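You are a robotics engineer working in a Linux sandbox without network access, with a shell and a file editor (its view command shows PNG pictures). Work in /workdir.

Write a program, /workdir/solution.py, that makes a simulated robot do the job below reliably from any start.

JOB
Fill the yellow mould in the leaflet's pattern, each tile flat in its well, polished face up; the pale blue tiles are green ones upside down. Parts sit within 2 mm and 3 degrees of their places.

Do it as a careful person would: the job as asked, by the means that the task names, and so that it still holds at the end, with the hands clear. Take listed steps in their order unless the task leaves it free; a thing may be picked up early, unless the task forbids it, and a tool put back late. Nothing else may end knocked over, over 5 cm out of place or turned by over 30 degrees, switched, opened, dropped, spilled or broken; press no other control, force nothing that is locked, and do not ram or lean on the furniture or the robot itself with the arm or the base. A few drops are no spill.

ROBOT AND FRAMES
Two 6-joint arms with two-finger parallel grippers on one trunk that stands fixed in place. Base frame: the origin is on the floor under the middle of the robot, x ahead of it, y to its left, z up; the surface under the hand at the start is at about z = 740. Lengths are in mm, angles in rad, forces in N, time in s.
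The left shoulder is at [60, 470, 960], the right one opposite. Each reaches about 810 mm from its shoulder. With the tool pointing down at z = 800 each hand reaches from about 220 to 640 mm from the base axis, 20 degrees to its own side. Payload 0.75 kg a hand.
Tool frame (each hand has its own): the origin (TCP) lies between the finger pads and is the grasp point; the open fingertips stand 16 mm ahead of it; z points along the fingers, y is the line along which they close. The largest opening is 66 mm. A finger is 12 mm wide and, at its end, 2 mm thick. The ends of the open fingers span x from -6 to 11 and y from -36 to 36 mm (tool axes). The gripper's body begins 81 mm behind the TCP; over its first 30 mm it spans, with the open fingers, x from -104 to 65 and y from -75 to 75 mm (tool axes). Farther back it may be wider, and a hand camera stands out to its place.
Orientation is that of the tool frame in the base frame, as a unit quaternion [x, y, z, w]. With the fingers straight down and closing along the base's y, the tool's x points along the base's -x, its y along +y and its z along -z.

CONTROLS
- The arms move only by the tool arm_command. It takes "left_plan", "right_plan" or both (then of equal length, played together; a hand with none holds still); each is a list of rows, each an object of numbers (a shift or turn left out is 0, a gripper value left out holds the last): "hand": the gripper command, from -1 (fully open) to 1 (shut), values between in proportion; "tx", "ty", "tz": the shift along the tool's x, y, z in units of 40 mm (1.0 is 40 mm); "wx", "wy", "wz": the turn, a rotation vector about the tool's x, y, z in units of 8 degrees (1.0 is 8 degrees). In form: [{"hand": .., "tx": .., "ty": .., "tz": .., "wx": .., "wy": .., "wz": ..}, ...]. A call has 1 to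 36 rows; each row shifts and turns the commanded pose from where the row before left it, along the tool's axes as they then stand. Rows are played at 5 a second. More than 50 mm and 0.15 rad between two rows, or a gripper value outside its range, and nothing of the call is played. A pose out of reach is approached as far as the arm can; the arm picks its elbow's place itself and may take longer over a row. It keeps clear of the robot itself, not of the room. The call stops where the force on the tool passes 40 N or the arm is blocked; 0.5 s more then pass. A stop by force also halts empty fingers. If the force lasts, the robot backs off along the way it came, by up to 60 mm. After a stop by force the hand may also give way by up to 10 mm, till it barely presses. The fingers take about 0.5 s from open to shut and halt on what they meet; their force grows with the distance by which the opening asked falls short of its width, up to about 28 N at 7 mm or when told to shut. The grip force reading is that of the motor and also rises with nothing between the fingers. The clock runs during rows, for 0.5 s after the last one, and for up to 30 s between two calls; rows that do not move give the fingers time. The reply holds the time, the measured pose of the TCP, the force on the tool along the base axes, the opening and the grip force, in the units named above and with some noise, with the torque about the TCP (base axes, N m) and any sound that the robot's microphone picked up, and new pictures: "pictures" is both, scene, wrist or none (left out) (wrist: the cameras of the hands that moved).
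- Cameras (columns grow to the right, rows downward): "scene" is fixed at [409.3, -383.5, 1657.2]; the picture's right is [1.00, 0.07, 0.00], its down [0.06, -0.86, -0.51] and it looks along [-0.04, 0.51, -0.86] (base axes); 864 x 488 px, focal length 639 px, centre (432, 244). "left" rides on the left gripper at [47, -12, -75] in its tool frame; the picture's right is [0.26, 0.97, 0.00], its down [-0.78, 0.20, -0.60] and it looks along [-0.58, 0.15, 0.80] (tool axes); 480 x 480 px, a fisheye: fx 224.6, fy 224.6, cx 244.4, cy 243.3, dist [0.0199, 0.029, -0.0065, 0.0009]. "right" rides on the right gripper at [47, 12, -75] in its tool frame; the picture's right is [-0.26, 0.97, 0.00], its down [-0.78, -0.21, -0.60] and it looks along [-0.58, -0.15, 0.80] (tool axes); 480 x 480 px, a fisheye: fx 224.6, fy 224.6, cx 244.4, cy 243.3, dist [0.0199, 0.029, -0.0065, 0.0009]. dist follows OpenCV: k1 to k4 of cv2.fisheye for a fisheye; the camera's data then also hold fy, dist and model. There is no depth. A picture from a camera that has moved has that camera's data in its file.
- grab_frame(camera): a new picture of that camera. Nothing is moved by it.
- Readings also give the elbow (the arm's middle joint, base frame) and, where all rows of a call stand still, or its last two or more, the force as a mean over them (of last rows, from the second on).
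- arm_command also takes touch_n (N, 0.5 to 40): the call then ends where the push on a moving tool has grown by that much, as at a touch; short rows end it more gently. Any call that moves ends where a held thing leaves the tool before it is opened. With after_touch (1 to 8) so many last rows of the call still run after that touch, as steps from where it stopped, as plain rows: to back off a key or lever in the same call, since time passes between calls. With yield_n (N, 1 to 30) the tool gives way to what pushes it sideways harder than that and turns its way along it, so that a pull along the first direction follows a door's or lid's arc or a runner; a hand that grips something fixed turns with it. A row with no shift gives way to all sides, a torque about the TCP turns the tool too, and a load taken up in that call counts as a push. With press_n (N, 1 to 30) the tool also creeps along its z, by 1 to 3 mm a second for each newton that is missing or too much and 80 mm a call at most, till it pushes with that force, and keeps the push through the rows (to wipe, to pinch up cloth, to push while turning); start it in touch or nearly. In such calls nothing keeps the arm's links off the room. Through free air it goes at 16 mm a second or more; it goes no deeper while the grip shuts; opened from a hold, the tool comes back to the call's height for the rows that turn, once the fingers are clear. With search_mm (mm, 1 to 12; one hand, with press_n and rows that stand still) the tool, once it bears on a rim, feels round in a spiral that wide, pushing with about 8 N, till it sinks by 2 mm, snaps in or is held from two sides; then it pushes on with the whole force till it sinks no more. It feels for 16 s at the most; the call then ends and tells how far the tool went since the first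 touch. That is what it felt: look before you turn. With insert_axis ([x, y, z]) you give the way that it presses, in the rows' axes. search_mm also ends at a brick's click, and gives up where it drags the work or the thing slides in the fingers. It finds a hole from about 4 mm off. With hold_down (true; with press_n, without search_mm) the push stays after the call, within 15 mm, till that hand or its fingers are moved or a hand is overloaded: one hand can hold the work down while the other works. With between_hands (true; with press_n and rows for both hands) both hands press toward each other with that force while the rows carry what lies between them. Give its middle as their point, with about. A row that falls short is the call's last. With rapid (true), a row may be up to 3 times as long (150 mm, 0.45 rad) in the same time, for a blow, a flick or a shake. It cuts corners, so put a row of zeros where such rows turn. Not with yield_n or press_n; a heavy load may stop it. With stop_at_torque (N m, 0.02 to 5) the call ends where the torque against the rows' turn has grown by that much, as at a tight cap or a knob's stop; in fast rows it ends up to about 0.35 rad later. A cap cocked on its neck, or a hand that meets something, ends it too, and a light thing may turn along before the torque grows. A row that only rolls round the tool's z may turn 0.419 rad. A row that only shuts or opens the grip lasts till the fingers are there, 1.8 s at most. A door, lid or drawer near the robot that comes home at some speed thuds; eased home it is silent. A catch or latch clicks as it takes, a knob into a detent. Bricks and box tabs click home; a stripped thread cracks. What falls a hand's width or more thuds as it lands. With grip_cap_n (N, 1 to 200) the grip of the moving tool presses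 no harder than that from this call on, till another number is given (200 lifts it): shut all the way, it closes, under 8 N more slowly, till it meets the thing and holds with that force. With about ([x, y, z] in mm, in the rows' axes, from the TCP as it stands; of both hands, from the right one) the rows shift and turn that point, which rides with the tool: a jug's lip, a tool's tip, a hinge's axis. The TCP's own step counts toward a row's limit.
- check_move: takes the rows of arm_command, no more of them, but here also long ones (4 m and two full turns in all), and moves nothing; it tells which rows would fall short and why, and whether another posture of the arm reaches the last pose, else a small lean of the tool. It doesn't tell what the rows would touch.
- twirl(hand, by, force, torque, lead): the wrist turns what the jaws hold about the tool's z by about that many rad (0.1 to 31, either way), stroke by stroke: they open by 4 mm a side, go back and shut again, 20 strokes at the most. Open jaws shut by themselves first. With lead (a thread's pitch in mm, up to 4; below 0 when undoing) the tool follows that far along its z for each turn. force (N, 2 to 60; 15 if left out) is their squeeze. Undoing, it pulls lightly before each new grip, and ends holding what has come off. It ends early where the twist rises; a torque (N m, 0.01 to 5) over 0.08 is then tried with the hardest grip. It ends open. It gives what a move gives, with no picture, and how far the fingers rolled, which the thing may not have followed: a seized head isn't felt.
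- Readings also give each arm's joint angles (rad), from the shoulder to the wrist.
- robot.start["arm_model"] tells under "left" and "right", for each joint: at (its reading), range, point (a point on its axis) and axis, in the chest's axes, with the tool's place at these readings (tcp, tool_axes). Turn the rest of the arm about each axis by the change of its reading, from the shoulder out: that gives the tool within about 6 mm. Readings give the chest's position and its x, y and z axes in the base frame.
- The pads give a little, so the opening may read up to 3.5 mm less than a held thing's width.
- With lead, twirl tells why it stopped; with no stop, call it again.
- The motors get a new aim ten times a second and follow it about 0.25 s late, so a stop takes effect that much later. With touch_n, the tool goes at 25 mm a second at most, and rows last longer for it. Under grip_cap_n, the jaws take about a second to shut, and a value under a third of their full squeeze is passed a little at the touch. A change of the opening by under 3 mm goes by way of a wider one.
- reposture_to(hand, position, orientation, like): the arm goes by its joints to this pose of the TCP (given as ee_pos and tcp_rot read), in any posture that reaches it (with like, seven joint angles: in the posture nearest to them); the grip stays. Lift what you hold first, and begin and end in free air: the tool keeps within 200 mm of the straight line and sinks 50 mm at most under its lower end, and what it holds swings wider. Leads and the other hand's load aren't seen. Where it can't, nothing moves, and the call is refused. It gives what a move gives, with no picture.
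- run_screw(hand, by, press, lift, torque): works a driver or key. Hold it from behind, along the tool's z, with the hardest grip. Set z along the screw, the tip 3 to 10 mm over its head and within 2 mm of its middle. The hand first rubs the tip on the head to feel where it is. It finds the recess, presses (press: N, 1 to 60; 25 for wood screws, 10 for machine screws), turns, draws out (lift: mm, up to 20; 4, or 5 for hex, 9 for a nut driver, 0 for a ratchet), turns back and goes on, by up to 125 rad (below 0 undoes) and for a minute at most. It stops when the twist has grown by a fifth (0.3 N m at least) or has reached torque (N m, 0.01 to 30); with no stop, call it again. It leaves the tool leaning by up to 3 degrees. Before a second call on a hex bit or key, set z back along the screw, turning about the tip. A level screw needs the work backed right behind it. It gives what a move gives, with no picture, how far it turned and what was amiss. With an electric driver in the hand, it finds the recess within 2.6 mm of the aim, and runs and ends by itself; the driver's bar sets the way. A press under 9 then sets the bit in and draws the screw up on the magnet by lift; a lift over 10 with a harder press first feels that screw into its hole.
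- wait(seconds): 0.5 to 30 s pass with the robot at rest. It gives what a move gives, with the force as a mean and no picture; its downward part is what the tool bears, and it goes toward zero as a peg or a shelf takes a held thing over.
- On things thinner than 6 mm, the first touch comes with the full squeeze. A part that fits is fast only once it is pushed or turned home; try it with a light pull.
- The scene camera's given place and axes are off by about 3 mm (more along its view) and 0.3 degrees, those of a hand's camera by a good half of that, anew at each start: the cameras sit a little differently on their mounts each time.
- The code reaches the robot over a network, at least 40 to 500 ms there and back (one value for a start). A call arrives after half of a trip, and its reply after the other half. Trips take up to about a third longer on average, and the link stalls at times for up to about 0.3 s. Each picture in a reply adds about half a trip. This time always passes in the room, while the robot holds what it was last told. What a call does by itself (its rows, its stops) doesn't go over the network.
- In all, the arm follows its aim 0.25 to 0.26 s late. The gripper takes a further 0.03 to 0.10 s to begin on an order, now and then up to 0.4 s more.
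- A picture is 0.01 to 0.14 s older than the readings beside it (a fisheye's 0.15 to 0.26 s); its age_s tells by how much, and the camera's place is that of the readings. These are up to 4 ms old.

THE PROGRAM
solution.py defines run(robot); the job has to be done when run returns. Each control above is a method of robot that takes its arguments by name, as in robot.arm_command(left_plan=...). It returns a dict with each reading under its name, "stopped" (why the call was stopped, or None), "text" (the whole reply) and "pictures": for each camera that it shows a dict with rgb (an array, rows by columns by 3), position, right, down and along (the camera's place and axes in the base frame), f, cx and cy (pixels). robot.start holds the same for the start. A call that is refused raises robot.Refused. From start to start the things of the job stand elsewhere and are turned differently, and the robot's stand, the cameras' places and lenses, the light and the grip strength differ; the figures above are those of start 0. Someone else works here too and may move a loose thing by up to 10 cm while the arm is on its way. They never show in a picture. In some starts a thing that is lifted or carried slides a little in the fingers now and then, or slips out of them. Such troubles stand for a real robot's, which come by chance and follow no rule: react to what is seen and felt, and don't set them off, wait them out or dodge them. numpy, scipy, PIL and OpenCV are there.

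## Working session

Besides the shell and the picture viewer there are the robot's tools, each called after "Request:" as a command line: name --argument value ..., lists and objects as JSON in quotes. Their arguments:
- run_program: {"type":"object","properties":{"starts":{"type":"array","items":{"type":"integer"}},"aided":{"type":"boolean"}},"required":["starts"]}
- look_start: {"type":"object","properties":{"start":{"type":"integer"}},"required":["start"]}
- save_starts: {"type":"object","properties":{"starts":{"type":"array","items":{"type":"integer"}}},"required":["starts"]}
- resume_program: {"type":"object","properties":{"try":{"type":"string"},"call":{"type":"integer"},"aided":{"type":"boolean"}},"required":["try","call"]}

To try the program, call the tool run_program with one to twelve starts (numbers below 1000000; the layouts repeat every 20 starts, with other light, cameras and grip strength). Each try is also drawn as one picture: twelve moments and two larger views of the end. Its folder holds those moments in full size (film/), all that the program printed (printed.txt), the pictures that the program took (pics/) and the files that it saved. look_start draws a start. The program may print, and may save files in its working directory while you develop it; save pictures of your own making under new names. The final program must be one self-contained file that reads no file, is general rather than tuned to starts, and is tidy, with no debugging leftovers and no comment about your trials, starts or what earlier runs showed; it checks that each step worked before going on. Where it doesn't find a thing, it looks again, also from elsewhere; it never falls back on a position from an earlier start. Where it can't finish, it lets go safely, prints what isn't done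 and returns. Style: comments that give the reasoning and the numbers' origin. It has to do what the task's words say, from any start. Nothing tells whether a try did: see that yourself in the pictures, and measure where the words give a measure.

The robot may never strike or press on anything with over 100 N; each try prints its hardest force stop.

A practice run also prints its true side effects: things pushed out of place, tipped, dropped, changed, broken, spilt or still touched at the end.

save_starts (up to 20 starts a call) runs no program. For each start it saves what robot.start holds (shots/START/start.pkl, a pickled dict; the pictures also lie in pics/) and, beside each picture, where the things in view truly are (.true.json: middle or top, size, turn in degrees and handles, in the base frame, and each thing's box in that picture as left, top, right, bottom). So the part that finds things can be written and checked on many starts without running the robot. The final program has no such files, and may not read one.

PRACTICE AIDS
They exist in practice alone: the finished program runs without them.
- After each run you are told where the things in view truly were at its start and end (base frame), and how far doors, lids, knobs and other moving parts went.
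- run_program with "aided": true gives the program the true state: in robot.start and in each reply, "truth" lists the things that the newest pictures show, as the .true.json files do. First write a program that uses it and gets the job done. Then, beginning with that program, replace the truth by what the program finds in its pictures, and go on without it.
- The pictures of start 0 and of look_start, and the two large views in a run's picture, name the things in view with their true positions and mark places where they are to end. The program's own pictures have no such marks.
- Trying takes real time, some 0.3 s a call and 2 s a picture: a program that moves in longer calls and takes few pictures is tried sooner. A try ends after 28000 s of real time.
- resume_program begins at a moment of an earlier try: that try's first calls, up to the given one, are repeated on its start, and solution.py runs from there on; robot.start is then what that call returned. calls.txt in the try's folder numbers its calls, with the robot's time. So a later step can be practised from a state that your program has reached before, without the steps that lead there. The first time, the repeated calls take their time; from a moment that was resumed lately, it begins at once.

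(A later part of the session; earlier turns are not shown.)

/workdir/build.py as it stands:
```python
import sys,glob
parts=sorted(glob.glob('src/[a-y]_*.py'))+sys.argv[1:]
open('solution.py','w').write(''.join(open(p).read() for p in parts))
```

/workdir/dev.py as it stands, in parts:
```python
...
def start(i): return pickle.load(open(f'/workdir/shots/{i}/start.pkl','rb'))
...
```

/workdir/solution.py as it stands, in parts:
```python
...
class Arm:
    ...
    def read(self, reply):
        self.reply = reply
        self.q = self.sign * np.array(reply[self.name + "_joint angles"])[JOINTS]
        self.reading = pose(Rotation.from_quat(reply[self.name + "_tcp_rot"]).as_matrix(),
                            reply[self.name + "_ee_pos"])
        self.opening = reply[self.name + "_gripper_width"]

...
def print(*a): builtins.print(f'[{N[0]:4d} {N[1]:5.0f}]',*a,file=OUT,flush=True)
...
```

Request:
run_program --starts '[208]'

```text
start 208: the program ran to its end; ended at 392 s after 175 calls; force stops 0; side effects: none; picture: runs/032_start208/film.png
truly, at the start (base frame, mm): sample mould middle [400.0, 114.0, 744.0], turned 164.0 degrees; red mosaic tile middle [500.0, 412.0, 760.0], turned -89.0 degrees; green mosaic tile middle [260.0, 409.0, 760.0], turned -88.0 degrees; green mosaic tile middle [470.0, -103.0, 760.0], turned -97.0 degrees; cream mosaic tile middle [420.0, 499.0, 760.0], turned -92.0 degrees; green mosaic tile middle [260.0, 498.0, 760.0], turned -95.0 degrees; red mosaic tile middle [549.0, -115.0, 760.0], turned -93.0 degrees; cream mosaic tile middle [340.0, 497.0, 760.0], turned -89.0 degrees; green mosaic tile middle [420.0, 411.0, 760.0], turned -88.0 degrees; green mosaic tile middle [301.0, -174.0, 760.0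], turned -96.0 degrees; cream mosaic tile middle [391.0, -94.0, 760.0], turned -95.0 degrees; red mosaic tile middle [340.0, 410.0, 760.0], turned -86.0 degrees; green mosaic tile middle [381.0, -182.0, 760.0], turned -98.0 degrees; cream mosaic tile middle [500.0, 499.0, 760.0], turned -90.0 degrees; green mosaic tile middle [311.0, -87.0, 760.0], turned -94.0 degrees; green mosaic tile middle [460.0, -191.0, 760.0], turned -96.0 degrees
truly, at the end (base frame, mm): sample mould middle [400.0, 114.0, 744.0], turned 164.0 degrees; red mosaic tile middle [500.0, 412.0, 760.0], turned -89.0 degrees; green mosaic tile middle [260.0, 409.0, 760.0], turned -88.0 degrees; green mosaic tile middle [470.0, -103.0, 760.0], turned -97.0 degrees; cream mosaic tile middle [420.0, 499.0, 760.0], turned -92.0 degrees; green mosaic tile middle [260.0, 498.0, 760.0], turned -95.0 degrees; red mosaic tile middle [550.0, -115.0, 760.0], turned -93.0 degrees; cream mosaic tile middle [340.0, 497.0, 760.0], turned -89.0 degrees; green mosaic tile middle [420.0, 411.0, 760.0], turned -88.0 degrees; green mosaic tile middle [301.0, -174.0, 760.0], turned -96.0 degrees; cream mosaic tile middle [326.0, 287.0, 744.0], turned -25.0 degrees; red mosaic tile middle [340.0, 410.0, 760.0], turned -86.0 degrees; green mosaic tile middle [381.0, -182.0, 760.0], turned -98.0 degrees; cream mosaic tile middle [500.0, 499.0, 760.0], turned -90.0 degrees; green mosaic tile middle [335.0, 186.0, 752.0], turned -3.0 degrees; green mosaic tile middle [460.0, -191.0, 760.0], turned -96.0 degrees
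```

```bash
cd /workdir && grep -E "STAND|topple|ROUND|Setback|harness|Traceback|cannot" runs/032_start*/log.txt | cut -c1-200; grep -v time o1.txt | cut -c1-170; pgrep -f t91.py; python3 build.py; cp -r src src_033; cp solution.py final_033.py; awk 'length>100' solution.py | wc -l; grep -n "print(" solution.py; python3 -m pyflakes solution.py 2>&1 | head; python3 -c "import solution"; wc -l solution.py
```

```text
[  14    33] harness trouble the tile isn't seen
[  27    57] STAND blue 362 175 True normal [ 1.0 -0.0  0.0]
[  38    80] harness trouble the tile isn't seen
[  81   171]   topple [364.1 177.2 764.7] [-1.0  0.1  0.0]
[  93   204] ROUND DONE 16
[  95   213] harness trouble the tile isn't seen
[ 101   228] harness trouble the tile isn't seen
[ 112   248] STAND cream 350 265 False normal [ 0.9 -0.4  0.0]
[ 159   340]   topple [354.0 265.5 762.0] [ 0.9 -0.4 -0.0]
[ 171   384] ROUND DONE 16
028/127 4 13 16 []
028/127 62 71 15 []
028/127 82 91 15 [('g', 457, -97, None)]
028/127 454 463 4 [('r', 496, -61, None)]
028/127 469 478 4 [('r', 415, -9, 744.0)]
028/127 494 530 4 [('r', 299, 283, 744.0)]
028/127 599 607 2 [('g', 352, 281, None)]
028/128 4 12 16 []
028/129 4 13 16 [('r', 362, 348, None)]
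028/130 4 12 16 []
     12 [(0.9, 407, -217, 763, 95), (1.0, 486, -214, 763, 94)]
028/130 87 94 15 [('g', 530, 119, None)]
028/130 436 443 6 [('c', 489, 361, None)]
028/130 455 462 6 [('c', 489, 352, None)]
028/130 478 485 6 []
028/130 519 526 5 [('c', 487, 339, None)]
028/130 611 619 3 [('c', 487, 339, None), ('g', 523, -180, None)]
028/130 640 648 3 [('b', 347, -62, 744.0), ('c', 487, 339, None)]
028/131 4 12 16 []
028/132 4 13 16 []
028/132 167 175 12 [('g', 458, 158, None)]
028/132 286 295 9 []
028/132 549 557 1 [('c', 372, 78, 744.0)]
026/108 4 12 18 []
026/108 18 25 18 [('c', 397, -100, None), ('b', 316, -91, None)]
026/108 47 55 16 [('c', 318, -279, 744.0)]
026/108 222 230 12 []
026/108 437 444 5 [('g', 292, 444, None)]
026/108 509 517 3 [('b', 492, -101, None)]
026/112 4 12 16 []
026/113 4 12 16 []
     12 [(0.76, 663, -38, 759, 92)]
026/114 4 12 16 []
026/116 4 12 16 []
026/117 4 12 16 []
     12 [(0.91, 363, -183, 764, 86)]
026/117 32 39 16 [('c', 375, -95, 744.0)]
0
1821:                print(f"Setback: {trouble}")
1849:        print(f"Not done: {trouble}. Still to fill: {named(empty) if empty else 'none'}")
1851:        print(f"A tile may not lie flat in: {named(sorted(job.mould.doubtful))}")
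1853:        print(f"The mould is left {job.astray():.0f} mm from its place.")
python3.13: No module named pyflakes
1854 solution.py
```

```bash
cd /workdir && cat src/a_geom.py src/c_arm.py
```

```text
"""Fills the mould with mosaic tiles in the leaflet's pattern.

The fixed camera gives a first map of the mould and the two racks, and the pattern is read off
the leaflet. The arms' readings are millimetres and degrees off, so each grasp and each insertion
is aimed by the hand's own camera, which shows the fingers, the tile and the well in one picture.
A tile that lies upside down is passed to the other hand, which takes it from below. Each step is
checked; if one fails, the table is looked over again and the work goes on from what is found.

Lengths are in mm and angles in rad. A pose is a 4 x 4 matrix in the base frame.
"""
import copy
import functools
import itertools
from collections import Counter
from contextlib import suppress

import cv2
import numpy as np
from scipy.ndimage import gaussian_filter1d, maximum_filter1d, minimum_filter1d
from scipy.optimize import linear_sum_assignment
from scipy.signal import argrelmax
from scipy.spatial.transform import Rotation

DEG = np.pi / 180
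UP = np.array([0.0, 0.0, 1.0])

# Sizes in mm, measured in close hand-camera pictures. Heights are above the floor.
TABLE = 740.0
HALF = {"tile": np.array([24.0, 24.0, 4.0]),
        "mould": np.array([110.0, 110.0, 4.0]),
        "rack": np.array([161.0, 85.5, 3.0])}
PITCH = 51.0                 # from well to well; a well is 49.5 wide
RIM_INSIDE = 101.2           # from the mould's middle to the inside of its rim
RIB_TOP = TABLE + 7.4
WELL_FLOOR = TABLE + 3.0
RAIL_TOP = TABLE + 16.0
BEVEL = 0.5                  # radius of a tile's edges
RACK_ROW = 44.0              # from a rack's middle to each of its two rows of tiles
RAILS = (155.0, 16.0)        # half the length and half the width of the pair of rails under a row
SLOTS = [(x, y) for x in (-120, -40, 40, 120) for y in (-RACK_ROW, RACK_ROW)]
TIP = np.array([3.3, 0.0, 16.6])   # middle of the fingers' end edges in the tool frame
TIP_HALF = 5.0                     # half the length of that edge


# ---------------------------------------------------------------- geometry

def pose(R, p):
    T = np.eye(4)
    T[:3, :3], T[:3, 3] = R, p
    return T


def shift(x, y, z):
    return pose(np.eye(3), (x, y, z))


def inv(T):
    return pose(T[:3, :3].T, -T[:3, :3].T @ T[:3, 3])


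def rot(v):
    return cv2.Rodrigues(np.asarray(v, float))[0]


def rotvec(R):
    return Rotation.from_matrix(R).as_rotvec()


def turn(x, y, z):
    return pose(rot((x, y, z)), np.zeros(3))


def flat(x, y, z, yaw):
    return pose(rot(UP * yaw), (x, y, z))


def apply(T, P):
    return np.asarray(P, float) @ T[:3, :3].T + T[:3, 3]


def yaw_of(T):
    return np.arctan2(T[1, 0], T[0, 0])


def tilt_of(T):
    return np.arccos(np.clip(T[2, 2], -1, 1))


def wrap(angle, period=2 * np.pi):
    return (angle + period / 2) % period - period / 2


def difference(A, B):
    """The shift and the turn (base axes) that take pose B to pose A."""
    return np.r_[A[:3, 3] - B[:3, 3], rotvec(A[:3, :3] @ B[:3, :3].T)]


def moved(T, d):
    """The inverse of difference: T shifted and turned about its own origin."""
    return pose(rot(d[3:]) @ T[:3, :3], T[:3, 3] + d[:3])


def raised(T, dz):
    return shift(0, 0, dz) @ T


def distance(A, B):
    return np.linalg.norm(A[:2, 3] - B[:2, 3])


def unit(v):
    return v / (np.linalg.norm(v, axis=-1, keepdims=True) + 1e-12)


def orthonormal(columns):
    u, _, vt = np.linalg.svd(np.array(columns, float).T)
    return u @ vt


class Trouble(Exception):
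    """Something isn't as expected: the step is given up and the table is looked over again."""


class Thing:
    """A tile, the mould or a rack: a box whose pose T is that of its middle, z up."""

    def __init__(self, colour, T):
        self.colour, self.T = colour, T       # of a tile, the colour of its upper face
        self.kind = colour if colour in HALF else "tile"
        self.half = HALF[self.kind]
        self.level = T[2, 3]                  # height of its middle if it lies flat, else None
        self.filled = {}                      # the mould's wells that hold a tile
        self.doubtful = set()                 # those of them in which it may not lie flat

    def corners(self):
        return apply(self.T, np.array(list(itertools.product((-1, 1), repeat=3))) * self.half)

    def outside(self, P):
        """How far these points lie beside its outline, seen from above; below 0 within it."""
        local = (np.asarray(P)[..., :2] - self.T[:2, 3]) @ rot(UP * yaw_of(self.T))[:2, :2]
        return (abs(local) - self.half[:2]).max(-1)




# ---------------------------------------------------------------- arms

# Link lengths from the arm model. Its third joint is fixed; the others are waist, shoulder,
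# elbow, forearm roll, wrist pitch and wrist roll.
JOINTS = [0, 1, 3, 4, 5, 6]
UPPER_ARM = np.array([59.55, 0.0, 300.0])
FOREARM, HAND = 300.0, 199.75
DOWN = np.diag([-1.0, 1.0, -1.0, 1.0])   # fingers down, closing along y
OPEN, SHUT = -1.0, 1.0

# Measured as command minus reading: friction keeps a joint this far behind, whichever way it runs.
FRICTION = np.array([4.8, 12.2, 7.0, 1.2, 1.0, 3.0]) * 1e-3
MAX_BIAS = np.array([14.0] * 3 + [0.04] * 3)   # twice what that and the droop leave unexplained
SAG = np.array([1.5] * 3 + [0.5 * DEG] * 3)    # how much the true pose strays from place to place

MAX_STRETCH = 594.0   # leaves 12 mm of the straight arm's length for corrections
JOINT_ROOM = np.array([0.15, 0.04, 0.15, 0.15, 0.15, 0.15])   # to the ends of their ranges
# The gripper's body and the outside of its open fingers in the tool frame, from the robot's
# description; and its own platform in front of the table, measured in pictures. The robot bends
# any move that would bring them together.
BODY = np.array(list(itertools.product((-104, 65), (-75, 75), (-81, -111))), float)
FINGERS = np.array([(x, side * y, z) for x in (-15, 15) for side in (-1, 1)
                    for y, z in np.linspace((36, 16), (75, -72), 6)])
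PLATFORM_FRONT, PLATFORM_TOP = 170.0, 833.0


def clear_of_platform(T):
    x, _, z = apply(T, np.vstack([BODY, FINGERS])).T
    return np.all((x > PLATFORM_FRONT + 12) | (z > PLATFORM_TOP + 12))


def grip_for(opening):
    """The gripper's command, which runs from -1 at 66.2 mm to 1 when shut."""
    return 1 - opening / 33.1


class Arm:
    """One arm with its camera. Poses are true ones: the reading plus what pictures have shown."""

    def __init__(self, robot, name):
        self.robot, self.name = robot, name
        model = robot.start["arm_model"][name]
        self.shoulder = np.add(model["point"][1], robot.start["chest position"])
        self.side = np.sign(self.shoulder[1])
        self.sign = np.where([1, 0, 0, 1, 0, 1], np.sign(model["axis"][0][2]), 1)
        self.limits = np.array(model["range"])[JOINTS]
        self.fixes, self.model, self.latest = [], None, None
        self.held = self.grasp = None      # the tile in the fingers, and its pose in the tool frame
        self.grip = OPEN
        self.read(robot.start)
        self.bias = None                   # the shift and turn that the command lately had to add
        self.aim = None                    # the command: six joint angles and such a bias
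        self.restart()
        pic = Picture(robot.start["pictures"][name])
        tool = pose(orthonormal(model["tool_axes"]), self.reading[:3, 3])
        self.mount, _ = fit_mount(pic, inv(tool) @ pic.T, self.opening)
        self.table = pic.table

    def read(self, reply):
        self.reply = reply
        self.q = self.sign * np.array(reply[self.name + "_joint angles"])[JOINTS]
        self.reading = pose(Rotation.from_quat(reply[self.name + "_tcp_rot"]).as_matrix(),
                            reply[self.name + "_ee_pos"])
        self.opening = reply[self.name + "_gripper_width"]

    @property
    def grips(self):
        """Whether a tile is between the pads, which give by up to 3.5 mm."""
        return 44 < self.opening < 50

    def forward(self, q):
        """The tool's pose at these joint angles, and its change with each of them."""
        links = (0 * UP, UPPER_ARM, FOREARM * UP, 0 * UP, 0 * UP, HAND * UP)
        R, p, axes, points = np.eye(3), self.shoulder, [], []
        for angle, axis, link in zip(q, np.eye(3)[[2, 1, 1, 2, 1, 2]], links):
            axes.append(R @ axis)
            points.append(p)
            R = R @ rot(axis * angle)
            p = p + R @ link
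        return pose(R, p), np.c_[np.cross(axes, p - np.array(points)), axes].T

    def stretch(self, T):
        """Distance from the shoulder to the wrist; 606 mm is the straight arm."""
        return np.linalg.norm(T[:3, 3] - HAND * T[:3, 2] - self.shoulder)

    def drawn_in(self, T, margin):
        """T moved toward the shoulder as far as it takes to keep this margin of reach."""
        while self.stretch(T) > MAX_STRETCH - margin:
            T = shift(*5 * unit(self.shoulder[:2] - T[:2, 3]), 0) @ T
        return T

    def solutions(self, T):
        """The joint angles for a pose, with the wrist bent one way and the other."""
        wrist = T[:3, 3] - HAND * T[:3, 2] - self.shoulder
        upper, crank = np.linalg.norm(UPPER_ARM), np.arctan2(UPPER_ARM[0], UPPER_ARM[2])
        cosine = (wrist @ wrist - upper ** 2 - FOREARM ** 2) / (2 * upper * FOREARM)
        bend = np.arccos(np.clip(cosine, -1, 0.995))
        waist = np.arctan2(wrist[1], wrist[0])
        lift = np.arctan2(np.hypot(*wrist[:2]), wrist[2]) - crank - np.arctan2(
            FOREARM * np.sin(bend), upper + FOREARM * np.cos(bend))
        M = rot((0, -lift - crank - bend, 0)) @ rot(-UP * waist) @ T[:3, :3]
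        return [np.array([waist, lift, crank + bend, np.arctan2(s * M[1, 2], s * M[0, 2]),
                          s * np.arccos(np.clip(M[2, 2], -1, 1)),
                          np.arctan2(s * M[2, 1], -s * M[2, 0])]) for s in (1, -1)]

    def inverse(self, T, near):
        return min((near + wrap(q - near) for q in self.solutions(T)),
                   key=lambda q: abs(q - near).sum())

    def room(self, q):
        """How far each joint is from the nearer end of its range."""
        return np.minimum(q - self.limits[:, 0], self.limits[:, 1] - q)

    # The true pose differs from the reading by offsets in the joints and in the tool's mounting,
    # and by some sag. A Gaussian process over the fixes that pictures gave predicts it.

    def offset_terms(self, q):
        T, J = self.forward(q)
        tool = np.kron(np.eye(2), T[:3, :3]) * ([3.0] * 3 + [2.5 * DEG] * 3)
        return np.c_[J * 0.8 * DEG, tool]

    @staticmethod
    def likeness(a, b):
        return np.exp(-((a - b) ** 2 * (3, 3, 3, 1, 1, 0.3)).sum(-1))

    def note_fix(self, T, noise):
        """Takes in a true pose of the tool, whose six parts are known to within noise."""
        offset = difference(T, self.reading)
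        self.fixes = [fix for fix in self.fixes
                      if self.likeness(fix[0], self.q) < 0.95 or np.any(fix[3] < noise)]
        self.fixes.append((self.q, self.offset_terms(self.q), offset, noise))
        qs, terms, offsets, noises = (np.array(part) for part in zip(*self.fixes))
        terms = np.vstack(terms)
        K = terms @ terms.T + np.kron(self.likeness(qs[:, None], qs), np.diag(SAG ** 2))
        weights = np.linalg.solve(K + np.diag(noises.ravel() ** 2), offsets.ravel())
        self.model = qs, weights.reshape(-1, 6) * SAG ** 2, terms.T @ weights
        self.latest = self.q, np.zeros(6)
        self.latest = self.q, offset - self.offset(self.q)   # near this fix, it holds exactly

    def offset(self, q):
        if not self.fixes:
            return np.zeros(6)
        qs, sags, sizes = self.model
        return (self.offset_terms(q) @ sizes + self.likeness(qs, q) @ sags
                + self.likeness(self.latest[0], q) * self.latest[1])

    @property
    def pose(self):
        return moved(self.reading, self.offset(self.q))

    def joints_for(self, T, near):
        """The joint readings at which the tool truly has this pose."""
        for _ in range(2):
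            near = self.inverse(moved(T, -self.offset(near)), near)
        return near

    def play(self, aims, grip=None, still=2):
        """Takes the command through these aims, in rows under the 50 mm and 0.15 rad allowed."""
        rows, last = [], self.aim
        self.grip = self.grip if grip is None else grip
        for aim in aims:
            for n in itertools.count(1):
                stops = np.linspace(last, aim, n + 1)
                poses = [moved(self.forward(stop[:6])[0], stop[6:]) for stop in stops]
                steps = [np.r_[S[:3, 3] / 40, rotvec(S[:3, :3]) / (8 * DEG)]
                         for S in (inv(A) @ B for A, B in zip(poses, poses[1:]))]
                if all(np.linalg.norm(s[:3]) < 1.2 and np.linalg.norm(s[3:]) < 1.05 for s in steps):
                    break
            rows += steps
            last = aim
        rows = [dict(zip(("tx", "ty", "tz", "wx", "wy", "wz"), map(float, step)), hand=self.grip)
                for step in rows + [np.zeros(6)] * still]
        for first in range(0, len(rows), 36):
            self.read(self.robot.arm_command(**{self.name + "_plan": rows[first:first + 36]}))
            if self.reply["stopped"]:
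                self.restart()
                raise Trouble(self.reply["stopped"])
        self.aim = last

    def restart(self):
        """After a move that the robot cut short or bent, the arm hangs from its new command."""
        self.bias = np.zeros(6)
        self.aim = np.r_[self.q + self.droop(self.q), self.bias]

    @staticmethod
    def droop(q):
        """What the command has to add for the arm's weight: measured per mm of level reach."""
        elbow = UPPER_ARM[2] * np.sin(q[1]) + UPPER_ARM[0] * np.cos(q[1])
        forearm = FOREARM * np.sin(q[1] + q[2])
        return -1e-3 * np.array([0, 0.066 * elbow + 0.022 * forearm, 0.03 * forearm, 0, 0, 0])

    def follow(self, path, grip=None, learn=0.3):
        """Takes the joints along a path, commanding ahead of it by their friction and droop."""
        runs = np.diff([self.q] + path, axis=0)
        ways = np.sign(runs) * (abs(runs) > 0.0012)      # a joint that is there isn't driven on
        self.play([np.r_[q + self.droop(q) + way * FRICTION, self.bias]
                   for q, way in zip(path, ways)], grip)
        self.bias = np.clip(self.bias + learn * self.short_of(path[-1]), -MAX_BIAS, MAX_BIAS)

    def short_of(self, q):
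        return difference(self.forward(q)[0], self.forward(self.q)[0])

    def step(self, T, grip=None):
        """A short, straight move."""
        self.follow([self.joints_for(T, self.q)], grip)

    def settle(self, T, within, axes, tries=4):
        """Steps to T until it is within so many mm along these three axes, and so many degrees."""
        if np.hypot(*difference(T, self.pose)[:3] @ axes[:, :2]) > 15:
            for stop in (self.pose, T):      # over what lies between, not through it
                self.step(shift(*20 * axes[:, 2]) @ stop)
        stalls = 0
        for _ in range(tries):
            before = self.pose
            self.step(T)
            miss, went = difference(T, self.pose), difference(self.pose, before)
            if np.all(np.r_[abs(miss[:3] @ axes), np.linalg.norm(miss[3:]) / DEG] < within):
                break
            stalls += np.linalg.norm(miss[:3]) > 5 and np.linalg.norm(went[:3]) < 1
            if stalls == 2:
                raise Trouble("something is in the hand's way")

    def reaches(self, T):
        """Whether the arm gets from where it is to this near pose, if only just."""
        return (self.stretch(T) < MAX_STRETCH + 25
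                and self.room(self.joints_for(T, self.q)).min() > 0)

    def posture(self, T):
        """The joint angles that give this true pose with room to spare, or None."""
        if self.stretch(T) > MAX_STRETCH + 25 or apply(T, BODY)[:, 2].min() < RAIL_TOP + 20:
            return None
        q = wrap(self.joints_for(T, self.solutions(T)[0]))
        read = self.forward(q)[0]
        roomy = np.all(self.room(q) > JOINT_ROOM) and q[4] > 0.25   # a straight wrist swings wildly
        clear = clear_of_platform(T) and clear_of_platform(read)
        return q if roomy and clear and self.stretch(read) < MAX_STRETCH else None

    def effort(self, *poses):
        """A measure of how awkward these poses are; infinite if one is out of reach."""
        postures = [self.posture(T) for T in poses]
        if any(q is None for q in postures):
            return np.inf
        # Low over the table the shoulder's range ends the reach: 0.1 rad of it are worth 20 mm,
        # by which a thing may turn out to lie off its place on the map.
        return max(abs(q[5]) + abs(q[3]) + 5 * max(0, 0.9 - q[2])
                   + 300 * max(0, JOINT_ROOM[1] + 0.1 - self.room(q)[1]) for q in postures)

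    def travel(self, T, height, grip=None):
        """Up to the height, across in a straight line while the joints turn evenly, and down."""
        start, goal = self.pose, self.posture(T)
        if goal is None:
            raise Trouble("out of reach")
        first = self.joints_for(raised(start, max(0, height - start[2, 3])), self.q)
        final = self.joints_for(raised(T, max(0, height - T[2, 3])), goal)
        a, b = self.forward(first)[0][:3, 3], self.forward(final)[0][:3, 3]
        n = int(max(np.linalg.norm(b - a) / 42, abs(final - first).max() / 0.12)) + 1
        path = [first] if start[2, 3] < height - 2 else []
        for share in np.linspace(0, 1, n + 1)[1:]:
            q = first + share * (final - first)
            for _ in range(4):      # waist, shoulder and elbow bring the tool onto the line
                now, J = self.forward(q)
                miss = a + share * (b - a) - now[:3, 3]
                J = J[:3, :3]
                q[:3] += np.linalg.solve(J.T @ J + 900 * np.eye(3), J.T @ miss)
            path.append(q)
        path += [goal] if T[2, 3] < height - 2 else []
        self.follow(path, grip, 0.6)
        for _ in range(2):
            if np.any(abs(self.short_of(goal)) > 1.3 * MAX_BIAS):     # the robot has bent the move
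                self.restart()
                self.follow([goal])

    def look(self):
        pic = Picture(self.robot.grab_frame(camera=self.name)["pictures"][self.name])
        pic.T, pic.table = self.pose @ self.mount, self.table
        pic.hide_gripper(self.mount, self.opening)
        return pic
```

```bash
cd /workdir && cat src/b_vision.py
```

```text
# ---------------------------------------------------------------- pictures

# Colours as (mean log brightness, log red/green, log green/blue) relative to the table, which
# takes out each camera's exposure and cast: their mean and spread, measured in pictures.
COLOURS = {"table": ((-0.03, 0.00, 0.00), (0.20, 0.04, 0.04)),
           "mould": ((-0.15, 0.30, 0.62), (0.35, 0.11, 0.24)),
           "red": ((-0.53, 0.54, 0.11), (0.30, 0.17, 0.08)),
           "green": ((-0.58, -0.27, -0.01), (0.35, 0.10, 0.05)),
           "blue": ((0.15, -0.16, -0.18), (0.28, 0.05, 0.05)),
           "cream": ((0.33, -0.02, 0.04), (0.13, 0.035, 0.04)),
           "rack": ((-0.85, 0.10, 0.10), (0.30, 0.06, 0.06)),
           "robot": ((-1.30, -0.04, -0.04), (0.45, 0.07, 0.07)),
           "red glare": ((-0.15, 0.23, -0.01), (0.18, 0.07, 0.05)),
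           "green glare": ((-0.12, -0.18, -0.05), (0.18, 0.05, 0.04)),
           "shaded": ((-1.42, -0.15, 0.13), (0.22, 0.06, 0.05))}   # a green face held upright
SHADOW = 0.75   # the light that is left under the hand, where cream is as dim as the table
LABEL = {name: i for i, name in enumerate(COLOURS)}
# A polished face that mirrors the lamp looks pale, and a green one then nearly blue. So green
# and blue tiles are searched for alike, and a face counts as green once it was seen dark.
GREENISH = ["green", "green glare", "blue"]
LOOKS = {"mould": ["mould"], "rack": ["rack"], "cream": ["cream"], "red": ["red", "red glare"],
         "green": GREENISH, "blue": GREENISH, "shaded": ["shaded", "green"]}
PALE = ["blue", "green glare", "red glare"]
OPPONENT = np.array([[1 / 3, 1 / 3, 1 / 3], [1, -1, 0], [0, 1, -1]])

# A finger in the tool frame, y counted outward from its pad: three straight pieces of its
# outline (end, end, number of points), measured in hand-camera pictures; and a hull around it.
FINGER_LINES = [((7.0, 0.2, 16.6), (0.5, 0.2, 16.6), 6),
                ((-3.2, 0.64, 12.0), (-23.1, 6.06, -43.4), 28),
                ((13.5, 13.8, -9.6), (8.45, 4.5, 14.1), 20)]
FINGER_HULL = np.array([(8.6, 0, 17), (-2, 0, 17), (8.4, 4, 17), (15, 16.5, -16), (22, 27, -30),
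                        (26, 34, -48), (30, 40, -72), (-34, 8, -72), (26, 8, -72)], float)
IMAGE_CIRCLE = 262   # px; beyond it a hand camera's picture is dim or black
BODY_ROW = 435       # the gripper's body fills a hand camera's picture below this row

# Kinds of edge: any change, a bright line, the end of the yellow, the end of a face's own colour.
STEP, RIDGE, RIM, SEAM = range(4)


class Picture:
    def __init__(self, data):
        self.rgb = data["rgb"].astype(np.float32)
        self.focal = np.array([data["f"], data.get("fy", data["f"])])
        self.centre = np.array([data["cx"], data["cy"]])
        self.dist = data["dist"] if data.get("model") == "fisheye" else None
        self.T = pose(orthonormal([data["right"], data["down"], data["along"]]), data["position"])
        self.table = np.array([147.0, 138.0, 132.0])   # the table's colour in this camera
        self.usable = np.ones(self.rgb.shape[:2], np.float32)
        self.smooth = cv2.GaussianBlur(self.rgb, (0, 0), 0.7)

    def project(self, P):
        """Pixels of points given in the camera's own frame."""
        if self.dist is None:
            return P[..., :2] / np.maximum(P[..., 2:], 1e-6) * self.focal + self.centre
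        r = np.hypot(P[..., 0], P[..., 1]) + 1e-9
        angle = np.minimum(np.arctan2(r, P[..., 2]), 1.6)
        bent = angle * np.polyval([*self.dist[::-1], 1], angle ** 2)
        return P[..., :2] * (bent / r)[..., None] * self.focal + self.centre

    def pixels(self, P):
        """Pixels of points given in the frame that the camera's pose T is given in."""
        return self.project(apply(inv(self.T), P))

    def sample(self, image, uv):
        grid = uv.astype(np.float32).reshape(len(uv), -1, 2)
        out = cv2.remap(image, grid[..., 0], grid[..., 1], cv2.INTER_LINEAR)
        return out.reshape(uv.shape[:-1] + image.shape[2:])

    def hide_gripper(self, mount, opening):
        rows, cols = np.indices(self.usable.shape)
        mask = np.hypot(cols - self.centre[0], rows - self.centre[1]) < IMAGE_CIRCLE
        mask = (mask & (rows < BODY_ROW)).astype(np.uint8)
        ends = np.array(list(itertools.combinations(FINGER_HULL, 2)))
        steps = np.linspace(0, 1, 24)[:, None, None]
        finger = ends[:, 0] * steps + ends[:, 1] * (1 - steps) + (0, opening / 2, 0)
        for side in (-1, 1):
            uv = self.project(apply(inv(mount), finger.reshape(-1, 3) * (1, side, 1)))
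            cv2.fillConvexPoly(mask, cv2.convexHull(np.round(uv).astype(np.int32)), 0)
        self.usable = cv2.erode(mask, np.ones((5, 5)), borderValue=0).astype(np.float32)

    def hide(self, thing):
        corners = thing.corners()
        edges = np.vstack([np.linspace(a, b, 6) for a, b in itertools.combinations(corners, 2)])
        hull = cv2.convexHull(np.round(self.pixels(edges)).astype(np.int32))
        cv2.fillConvexPoly(self.usable, hull, 0)
        cv2.polylines(self.usable, [hull], True, 0, 5)

    def balance(self):
        """Learns the table's colour from the bright, greyish spots in the middle of its top."""
        patch = np.broadcast_arrays(np.arange(330, 660, 6), np.arange(-330, 560, 6)[:, None], TABLE)
        rgb = self.sample(self.rgb, self.pixels(np.stack(patch, axis=-1))).reshape(-1, 3)
        level = rgb.mean(1)
        greyish = (level > 70) & (np.ptp(rgb, axis=1) < 0.4 * level)
        if greyish.sum() > 30:
            self.table = np.median(rgb[greyish], axis=0)

    def shade(self, rgb):
        return np.log((rgb + 4) / (self.table + 4)) @ OPPONENT.T

    def labels(self, P):
        """The colour class at these points; -1 where the picture doesn't show them."""
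        uv = self.pixels(P)
        shade = self.shade(self.sample(self.smooth, uv))
        cost = [(((shade - mean) / spread) ** 2).sum(-1) + 2 * np.log(spread).sum()
                for mean, spread in COLOURS.values()]
        return np.where(self.sample(self.usable, uv) > 0.99, np.argmin(cost, axis=0), -1)

    def edge_strength(self, uv, normal, kind, reach):
        """Offsets along each normal, up to reach px, and how clear an edge lies at each."""
        s = np.arange(-reach.max() - 3.5, reach.max() + 3.51, 0.5)
        line = uv[:, None] + normal[:, None] * s[:, None]
        along = normal[:, None, ::-1] * (1, -1)
        rgb = np.mean([self.sample(self.rgb, line + along * a) for a in (-1.5, -0.5, 0.5, 1.5)], 0)
        rgb = rgb / (rgb.mean(1, keepdims=True) + 15)
        # Hue counts more than brightness: shadows and sheen change only the latter.
        slope = gaussian_filter1d(rgb @ OPPONENT.T, 1.7, axis=1, order=1) * (2, 3, 3)
        step = np.linalg.norm(slope, axis=2)
        # A rib's top is paler than what lies on both sides of it, unlike the fringe of its shadow.
        blue = gaussian_filter1d(rgb[..., 2], 1, axis=1)
        flank = minimum_filter1d(blue, 5, axis=1)
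        pale = blue - np.maximum(np.roll(flank, 5, axis=1), np.roll(flank, -5, axis=1))
        ridge = -8 * gaussian_filter1d(rgb.mean(2), 2.0, axis=1, order=2)
        ridge *= maximum_filter1d(pale, 3, axis=1) > 0.055
        # The normals point inward, so a line ends on the face whose edge it is to find.
        unlike = (rgb - rgb[:, -4:].mean(1, keepdims=True)) @ OPPONENT.T * (2, 3, 3)
        seam = np.maximum(-(slope * unit(unlike)).sum(2), 0)
        rim = step * (slope[..., 2] > 0)
        strength = np.choose(kind[:, None].astype(int), [step, ridge, rim, seam])
        strength *= self.sample(self.usable, line) > 0.99
        return s[6:-6], strength[:, 6:-6]

    def find_edges(self, uv, normal, kind, reach):
        """Offset of the best edge near each point, and a weight for it (0: none there)."""
        reach = reach + 2.0 * (kind[:, None] == SEAM)      # a seated tile has some play
        s, strength = self.edge_strength(uv, normal, kind, reach)
        left, mid, right = strength[:, :-2], strength[:, 1:-1], strength[:, 2:]
        peak = (mid > left) & (mid >= right) & (left > 0) & (right > 0)
        peak &= abs(s[1:-1]) < reach + 0.2
        nearness = np.exp(-0.7 * (s[1:-1] / reach) ** 2)
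        best = np.argmax(peak * np.tanh(np.abs(mid) / 0.12) * nearness, axis=1)
        left, mid, right, peak = (a[np.arange(len(uv)), best] for a in (left, mid, right, peak))
        offset = s[1:-1][best] + 0.25 * (left - right) / np.minimum(left - 2 * mid + right, -1e-9)
        return offset, peak * np.clip((mid - 0.02) / 0.06, 0, 1)


def among(labels, names):
    return np.isin(labels, [LABEL[name] for name in names])


def face_share(pic, tile, names):
    """The share of the tile's visible upper face that has one of these colours."""
    grid = np.linspace(-19, 19, 9)
    labels = pic.labels(apply(tile.T, np.stack(np.broadcast_arrays(grid, grid[:, None], 4.0), -1)))
    return among(labels, names).sum() / max((labels >= 0).sum(), 20)


def sides_in_place(pic, T):
    """For each side of a tile at T: 1 if its edge is seen there, 0 if not, nan if it can't be told.

    A well allows 0.75 mm either way. An edge that rests on a rib stands out and is raised; seen
    from across the tile, both make it appear farther out, by 2 mm at least.
    """
    across, eye = np.arange(-6, 5.5, 0.2), apply(inv(T), pic.T[:3, 3])
    verdict = np.full((4, 2), np.nan)
    for side, end in itertools.product(range(4), (0, 1)):
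        along = np.linspace(10, 21, 16)[:, None] * (2 * end - 1)
        S = turn(0, 0, side * np.pi / 2)
        uv = pic.pixels(apply(T @ S, np.stack(np.broadcast_arrays(24 + across, along, 3.8), -1)))
        if eye @ S[:3, 0] < 26 and pic.sample(pic.usable, uv)[:, across < 3].min() > 0.99:
            rgb = np.median(pic.sample(pic.rgb, uv), axis=0)      # the median drops the veins
            rgb = rgb / (rgb[:10].mean() + 15) @ OPPONENT.T
            step = np.linalg.norm(gaussian_filter1d(rgb, 2, axis=0, order=1) * (5, 10, 10), axis=1)
            peaks = argrelmax(step)[0]
            # True edges reach 0.2 or more, the marbling 0.06.
            verdict[side, end] = np.any((abs(across[peaks] + 0.2) < 1.5) & (step[peaks] > 0.12))
    return np.fmin(*verdict.T)


def outline(thing, eye, pale=False):
    """Rows of (point, direction, kind, weight, side, line) on the edges seen from eye.

    All is in the thing's frame. Sides 4 and 5 are the mould's ribs, 6 and 7 its seated tiles.
    """
    rows = []
    empty = np.array([[(i, j) not in thing.filled for j in range(4)] for i in range(4)])

    def add(across, along, height, kind=STEP, weight=1.0, middle=0):
        P = np.c_[np.full_like(along, across), along, np.full_like(along, height)] @ R.T + middle
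        group = {RIDGE: 4 + side, SEAM: 6 + side % 2}.get(kind, side)
        line = len(rows) if kind == SEAM else side
        rows.append(np.c_[P, np.tile([*R[:, 1], kind, weight, group, line], (len(P), 1))])

    def spaced(half, gap):
        return np.linspace(-half, half, int(2 * half / gap) + 1)

    def in_empty_well(across, along):
        cells = (np.c_[np.full_like(along, across), along] @ R[:2, :2].T // PITCH + 2).astype(int)
        return empty[cells[:, 0], cells[:, 1]]

    for side in range(4):
        R = rot(UP * side * np.pi / 2)
        out, _, above = eye @ R
        a, b, h = thing.half[side % 2], thing.half[1 - side % 2], thing.half[2]
        gap, bevel = (2.0, BEVEL) if thing.kind == "tile" else (3.0, 0.0)
        # A side that faces the eye shows its lower edge, and its upper one as a crease; a pale
        # face stands out better than its dark sides.
        lower = out > a and not pale
        height = -h + bevel if lower else h - bevel
        ray = unit(np.array([a - out, height - above]))
        add(a - bevel - bevel * ray[1], spaced(b - 3, gap), height + bevel * ray[0],
            RIM if thing.kind == "mould" else STEP)
        if lower and (out - a) > 0.12 * above and thing.kind != "rack":
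            add(a - bevel / 3, spaced(b - 3, 2 * gap), h - bevel / 3, weight=0.4)
        if thing.kind == "mould":
            along = spaced(97, 4)
            if out < RIM_INSIDE - 15:
                add(RIM_INSIDE, along[in_empty_well(90, along)], h)
            along = along[abs(wrap(along, PITCH)) > 4]      # not where the ribs cross
            for rib in (-PITCH, 0, PITCH) if side < 2 else ():
                shows = in_empty_well(rib - 9, along) | in_empty_well(rib + 9, along)
                add(rib, along[shows], RIB_TOP - TABLE - h, RIDGE)
            for middle in map(well_middle, set(thing.filled) - thing.doubtful):
                if out - middle @ R[:, 0] < 20:
                    add(24 - BEVEL / 3, spaced(18, 6), 4 - BEVEL / 3, SEAM, middle=middle)
    return np.vstack(rows)


def hidden(P, eye, tiles):
    """Which of these points lie behind a tile at one of these poses, or closely beside it."""
    out = np.zeros(len(P), bool)
    half = HALF["tile"] + (0.9, 0.9, 0)
    for T in tiles:
        start = apply(inv(T), eye)
        ray = apply(inv(T), P) - start + 1e-9
        a, b = (-half - start) / ray, (half - start) / ray
        enter, leave = np.minimum(a, b).max(1), np.maximum(a, b).min(1)
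        out |= (enter < leave) & (enter < 1) & (leave > 0)
    return out


def edge_terms(pic, P, D, kind, reach):
    """For points P on edges along D: px per mm of shift, the px to the edge seen, its weight."""
    uv = pic.pixels(P)
    normal = unit((pic.pixels(P + 0.1 * D) - uv)[:, ::-1] * (1, -1))
    slope = np.stack([((pic.pixels(P + 0.1 * e) - uv) * normal).sum(1) * 10 for e in np.eye(3)], 1)
    offset, weight = pic.find_edges(uv, normal, kind, reach)
    return slope, offset, weight


def fit(pic, thing, doubt, tiles, reaches=(6, 4, 2.5, 1.5, 1.5)):
    """Moves the thing until its edges lie on those in the picture, searching reaches px far.

    doubt gives how far its x, y, z and the turns about them may be off; tiles may hide edges.
    Returns, for each side of the outline, the share of its visible points that were found
    within 0.8 px (nan for sides out of sight).
    """
    eye, before, spread = pic.T[:3, 3], thing.T, np.asarray(doubt) + 1e-6
    pale = thing.kind == "tile" and face_share(pic, thing, PALE) > 0.5
    for reach in reaches:
        local_eye = apply(inv(thing.T), eye)
        rows = outline(thing, local_eye, pale)
        P, seam = apply(thing.T, rows[:, :3]), rows[:, 6] == SEAM
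        seen = pic.sample(pic.usable, pic.pixels(P)[:, None])[:, 0] > 0.99
        seen &= ~hidden(P, eye, tiles)
        seen &= seam | ~hidden(P, eye, [placed(thing, well) for well in thing.filled])
        if thing.kind == "mould":      # far off and at under 30 degrees, its rim is a mere line
            seen &= np.linalg.norm(eye - P, axis=1) < np.maximum(2 * (eye - P)[:, 2], 150)
        if seen.sum() < 12:
            return np.full(8, np.nan)
        P, seam, D = P[seen], seam[seen], rows[seen, 3:6] @ thing.T[:3, :3].T
        kind, worth, side, line = rows[seen, 6:].T
        slope, offset, weight = edge_terms(pic, P, D, kind, reach)
        # Each edge of a tile may be a little off as a whole: that of a seated one by its play.
        # A side that faces the eye has several edges close together, so it has little say until
        # the others have placed the tile.
        slack = 0.5 * seam * (slope * np.cross(D, UP)).sum(1)
        if thing.kind == "tile":
            facing = local_eye[[0, 1, 0, 1]] * (1, 1, -1, -1) > 24
            slack = np.where(facing & (reach > 2), 0.6 * reach, 0.3)[side.astype(int)]
        J = np.c_[np.c_[slope, np.cross(P - thing.T[:3, 3], slope)] * spread,
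                  slack[:, None] * (line[:, None] == np.unique(line))]
        strayed = np.r_[difference(thing.T, before) / spread, np.zeros(J.shape[1] - 6)]
        step = robust_step(J, offset, weight * worth, strayed, reach)
        thing.T = moved(thing.T, step[:6] * spread)
    found = (weight > 0) & (abs(offset - J @ step) < 0.8)
    # A side counts by the clearer of its two edges.
    edges = [[(side == k) & (worth == w) for w in (1, 0.4)] for k in range(8)]
    return np.array([max([found[edge].mean() for edge in pair if edge.sum() >= 5], default=np.nan)
                     for pair in edges])


def well_middle(well):
    """Where a tile in this well lies in the mould's frame; wells count along its x and y."""
    return np.r_[(np.array(well) - 1.5) * PITCH, WELL_FLOOR - TABLE]


def placed(mould, well):
    return mould.T @ shift(*well_middle(well))


def wrong_wells(pic, mould, tiles):
    """The wells, and like squares around the mould, that don't show the colour that they should."""
    grid, wrong = np.c_[np.argwhere(np.ones((5, 5))) * 8 - 16, np.zeros(25)], []
    seated = [placed(mould, well) for well in mould.filled]
    for well in set(itertools.product(range(-1, 5), repeat=2)) - mould.doubtful:
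        inside, tile = min(well) >= 0 and max(well) < 4, mould.filled.get(well)
        P = apply(placed(mould, well), grid + (0, 0, 4 if tile else -4))
        behind = hidden(P, pic.T[:3, 3], tiles + seated * (not tile))
        labels = np.where(behind, -1, pic.labels(P[None])[0])
        if tile:      # in the shade or in the lamp's glare, only the strong colours are sure
            odd = among(labels, {"mould", "red", "green"} - {tile.colour})
        else:
            odd = among(labels, set(COLOURS) - {"mould", "robot"} if inside else ["mould"])
        if odd.sum() > max(0.8 * (labels >= 0).sum(), 6):
            wrong.append(well)
    return wrong


def robust_step(J, offset, weight, strayed, reach):
    """Least squares with a unit prior, in which ever smaller misfits count as outliers."""
    step = np.zeros(J.shape[1])
    for scale in reach * np.array([1, 0.6, 0.4, 0.3, 0.25, 0.25]):
        w = weight / (1 + ((offset - J @ step) / scale) ** 2) ** 2 / max(scale, 0.6) ** 2
        step = np.linalg.solve(J.T @ (J * w[:, None]) + np.eye(len(step)),
                               J.T @ (w * offset) - strayed)
    return step


def fit_mount(pic, mount, opening):
    """The camera's true pose on the gripper, from the fingers' outline; and the share found."""
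    P = np.vstack([np.linspace(a, b, n) for a, b, n in FINGER_LINES]) + (0, opening / 2, 0)
    D = np.vstack([np.tile(unit(np.subtract(b, a)), (n, 1)) for a, b, n in FINGER_LINES])
    P, D = np.vstack([P, P * (1, -1, 1)]), np.vstack([D, D * (1, -1, 1)])
    spread = np.array([1.5, 1.5, 2.0] + [0.17 * DEG] * 3)   # as the robot's description gives it
    pic.T = mount
    for reach in (14, 9, 5, 3, 2, 1.5):
        slope, offset, weight = edge_terms(pic, P, D, np.full(len(P), STEP), reach)
        J = -np.c_[slope, np.cross(P - pic.T[:3, 3], slope)] * spread
        step = robust_step(J, offset, weight * 4, difference(pic.T, mount) / spread, reach)
        pic.T = moved(pic.T, step * spread)
    return pic.T, np.mean((weight > 0) & (abs(offset) < 0.8))


def find(pic, colour, around, reach, least):
    """Poses of things of this colour within reach of the pose around, and in its plane.

    The picture is laid flat on the things' top and matched with their shape in every turn.
    Returns (score, pose), the best first; a perfect match scores 1.
    """
    kind = colour if colour in HALF else "tile"
    a, b, top = HALF[kind]
    cell, ring = (2.0, 9.0) if kind == "tile" else (3.0, 14.0)
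    n = int((np.hypot(a, b) + ring) / cell) + 1
    counts = (np.broadcast_to(reach, 2) // cell).astype(int) + n
    x, y = (cell * np.arange(-m, m + 1) for m in counts)
    labels = pic.labels(apply(around, np.stack(np.broadcast_arrays(x, y[:, None], top), axis=-1)))
    own = among(labels, LOOKS[colour])
    unseen = (labels < 0) | (labels == LABEL["robot"]) & (colour != "shaded")
    # A large thing has to stand on the table; what lies around a tile is merely not tile.
    other = ~own & ~unseen if kind == "tile" else among(labels, ("table", "cream"))
    inside = np.where(unseen, 0.25, np.where(own, 1, -0.5)).astype(np.float32)
    outside = np.where(unseen, 0.4, np.where(other, 1, -1.0 * own)).astype(np.float32)
    gx, gy = np.meshgrid(*[cell * np.arange(-n, n + 1)] * 2)
    yaws = np.arange(-90, 90, 2) if a != b else np.arange(-45, 45, 5 if kind == "tile" else 2)
    scores = []
    for yaw in yaws * DEG:
        u, v = gx * np.cos(yaw) + gy * np.sin(yaw), gy * np.cos(yaw) - gx * np.sin(yaw)
        out = np.maximum(abs(u) - a, abs(v) - b)
        body = (out < -1) & ((out > -10) | (kind == "tile"))
        beside = (out > 2) & (out < ring)
        scores.append(sum(cv2.matchTemplate(image, (part / part.sum()).astype(np.float32),
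                                            cv2.TM_CCORR) * share
                          for image, part, share in ((inside, body, 0.6), (outside, beside, 0.4))))
    best, which = np.max(scores, axis=0), np.argmax(scores, axis=0)
    found = []
    while best.max() > least:
        row, col = np.unravel_index(best.argmax(), best.shape)
        spot = flat(x[col + n], y[row + n], 0, yaws[which[row, col]] * DEG)
        found.append((float(best[row, col]), around @ spot))
        cv2.circle(best, (int(col), int(row)), int(1.5 * a / cell), -1, -1)
    return found


# The leaflet leans back behind the work; laid flat on this plane, it appears about upright.
LEAFLET = shift(740, 0, TABLE) @ turn(0, -55 * DEG, 0)
# Its printed tiles, measured like the colours above, but relative to the paper.
INKS = {"red": (-1.14, 0.57, 0.03), "green": (-1.30, -0.19, 0.01), "cream": (-0.30, 0.04, 0.14)}


def read_leaflet(pic):
    """The pattern of each finished mosaic drawn on the leaflet, row by row from the far left."""
    up, left = np.broadcast_arrays(np.arange(450, -100, -1.5)[:, None], np.arange(600, -400, -1.5))
    sheet = pic.sample(pic.rgb, pic.pixels(apply(LEAFLET, np.stack([up, left, 0 * up], axis=-1))))
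    paper = cv2.blur(cv2.dilate(cv2.blur(sheet, (5, 5)), np.ones((61, 61))), (31, 31))
    ink = (sheet[..., 2] < 0.6 * paper[..., 2]).astype(np.uint8)
    for hole in cv2.findContours(ink, cv2.RETR_LIST, cv2.CHAIN_APPROX_SIMPLE)[0]:
        if cv2.contourArea(hole) < 900:
            cv2.fillPoly(ink, [hole], 1)
    ink = cv2.morphologyEx(ink, cv2.MORPH_OPEN, np.ones((7, 7)))   # takes off lines and letters
    cells = ((np.argwhere(np.ones((4, 4)))[:, ::-1] - 1.5) * PITCH)[:, None]
    cells = cells + 10 * (np.argwhere(np.ones((3, 3))) - 1)
    square = np.float32([(-1, -1), (1, -1), (1, 1), (-1, 1)]) * np.float32(HALF["mould"][0])
    patterns = []
    for blob in cv2.findContours(ink, cv2.RETR_LIST, cv2.CHAIN_APPROX_NONE)[0]:
        points = blob[:, 0].astype(np.float32)
        quad = points[np.argmax(points @ square.T, axis=0)]
        if not 900 < 0.9 * cv2.contourArea(blob) < cv2.contourArea(quad) < 20000:
            continue
        uv = cv2.perspectiveTransform(cells, cv2.getPerspectiveTransform(square, quad))
        shade = np.log((pic.sample(sheet, uv) + 4) / (pic.sample(paper, uv) + 4)) @ OPPONENT.T
        misfit = np.linalg.norm((shade[:, :, None] - list(INKS.values())) * (2, 4, 6), axis=-1)
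        misfit = np.sort(misfit, axis=1)[:, 6]       # most of a cell has to have the colour
        if misfit.min(1).max() < 1 and np.ptp(misfit.argmin(1)) > 0:   # one colour alone: a brick
            patterns.append(tuple(list(INKS)[i] for i in misfit.argmin(1)))
    return patterns
```

```bash
cd /workdir && cmp solution.py final_033.py && python3 - <<'E'
import re,ast
s=open('solution.py').read()
print('blank runs',[s[:m.start()].count('\n')+1 for m in re.finditer(r'\n{4,}',s)])
print('trailing ws',[i+1 for i,l in enumerate(s.split('\n')) if l!=l.rstrip()])
t=ast.parse(s)
names=[n.name for n in ast.walk(t) if isinstance(n,(ast.FunctionDef,ast.ClassDef))]
names+=[x.id for n in t.body if isinstance(n,ast.Assign) for tg in n.targets for x in ast.walk(tg) if isinstance(x,ast.Name)]
names+=[(a.asname or a.name) for n in t.body if isinstance(n,(ast.Import,ast.ImportFrom)) for a in n.names]
print('unused',[n for n in set(names) if len(re.findall(r'\b'+n+r'\b',s))<2])
print(re.findall(r'open\(|pickle|truth|sleep',s))
E
```

```text
blank runs []
trailing ws []
unused ['run']
[]
```

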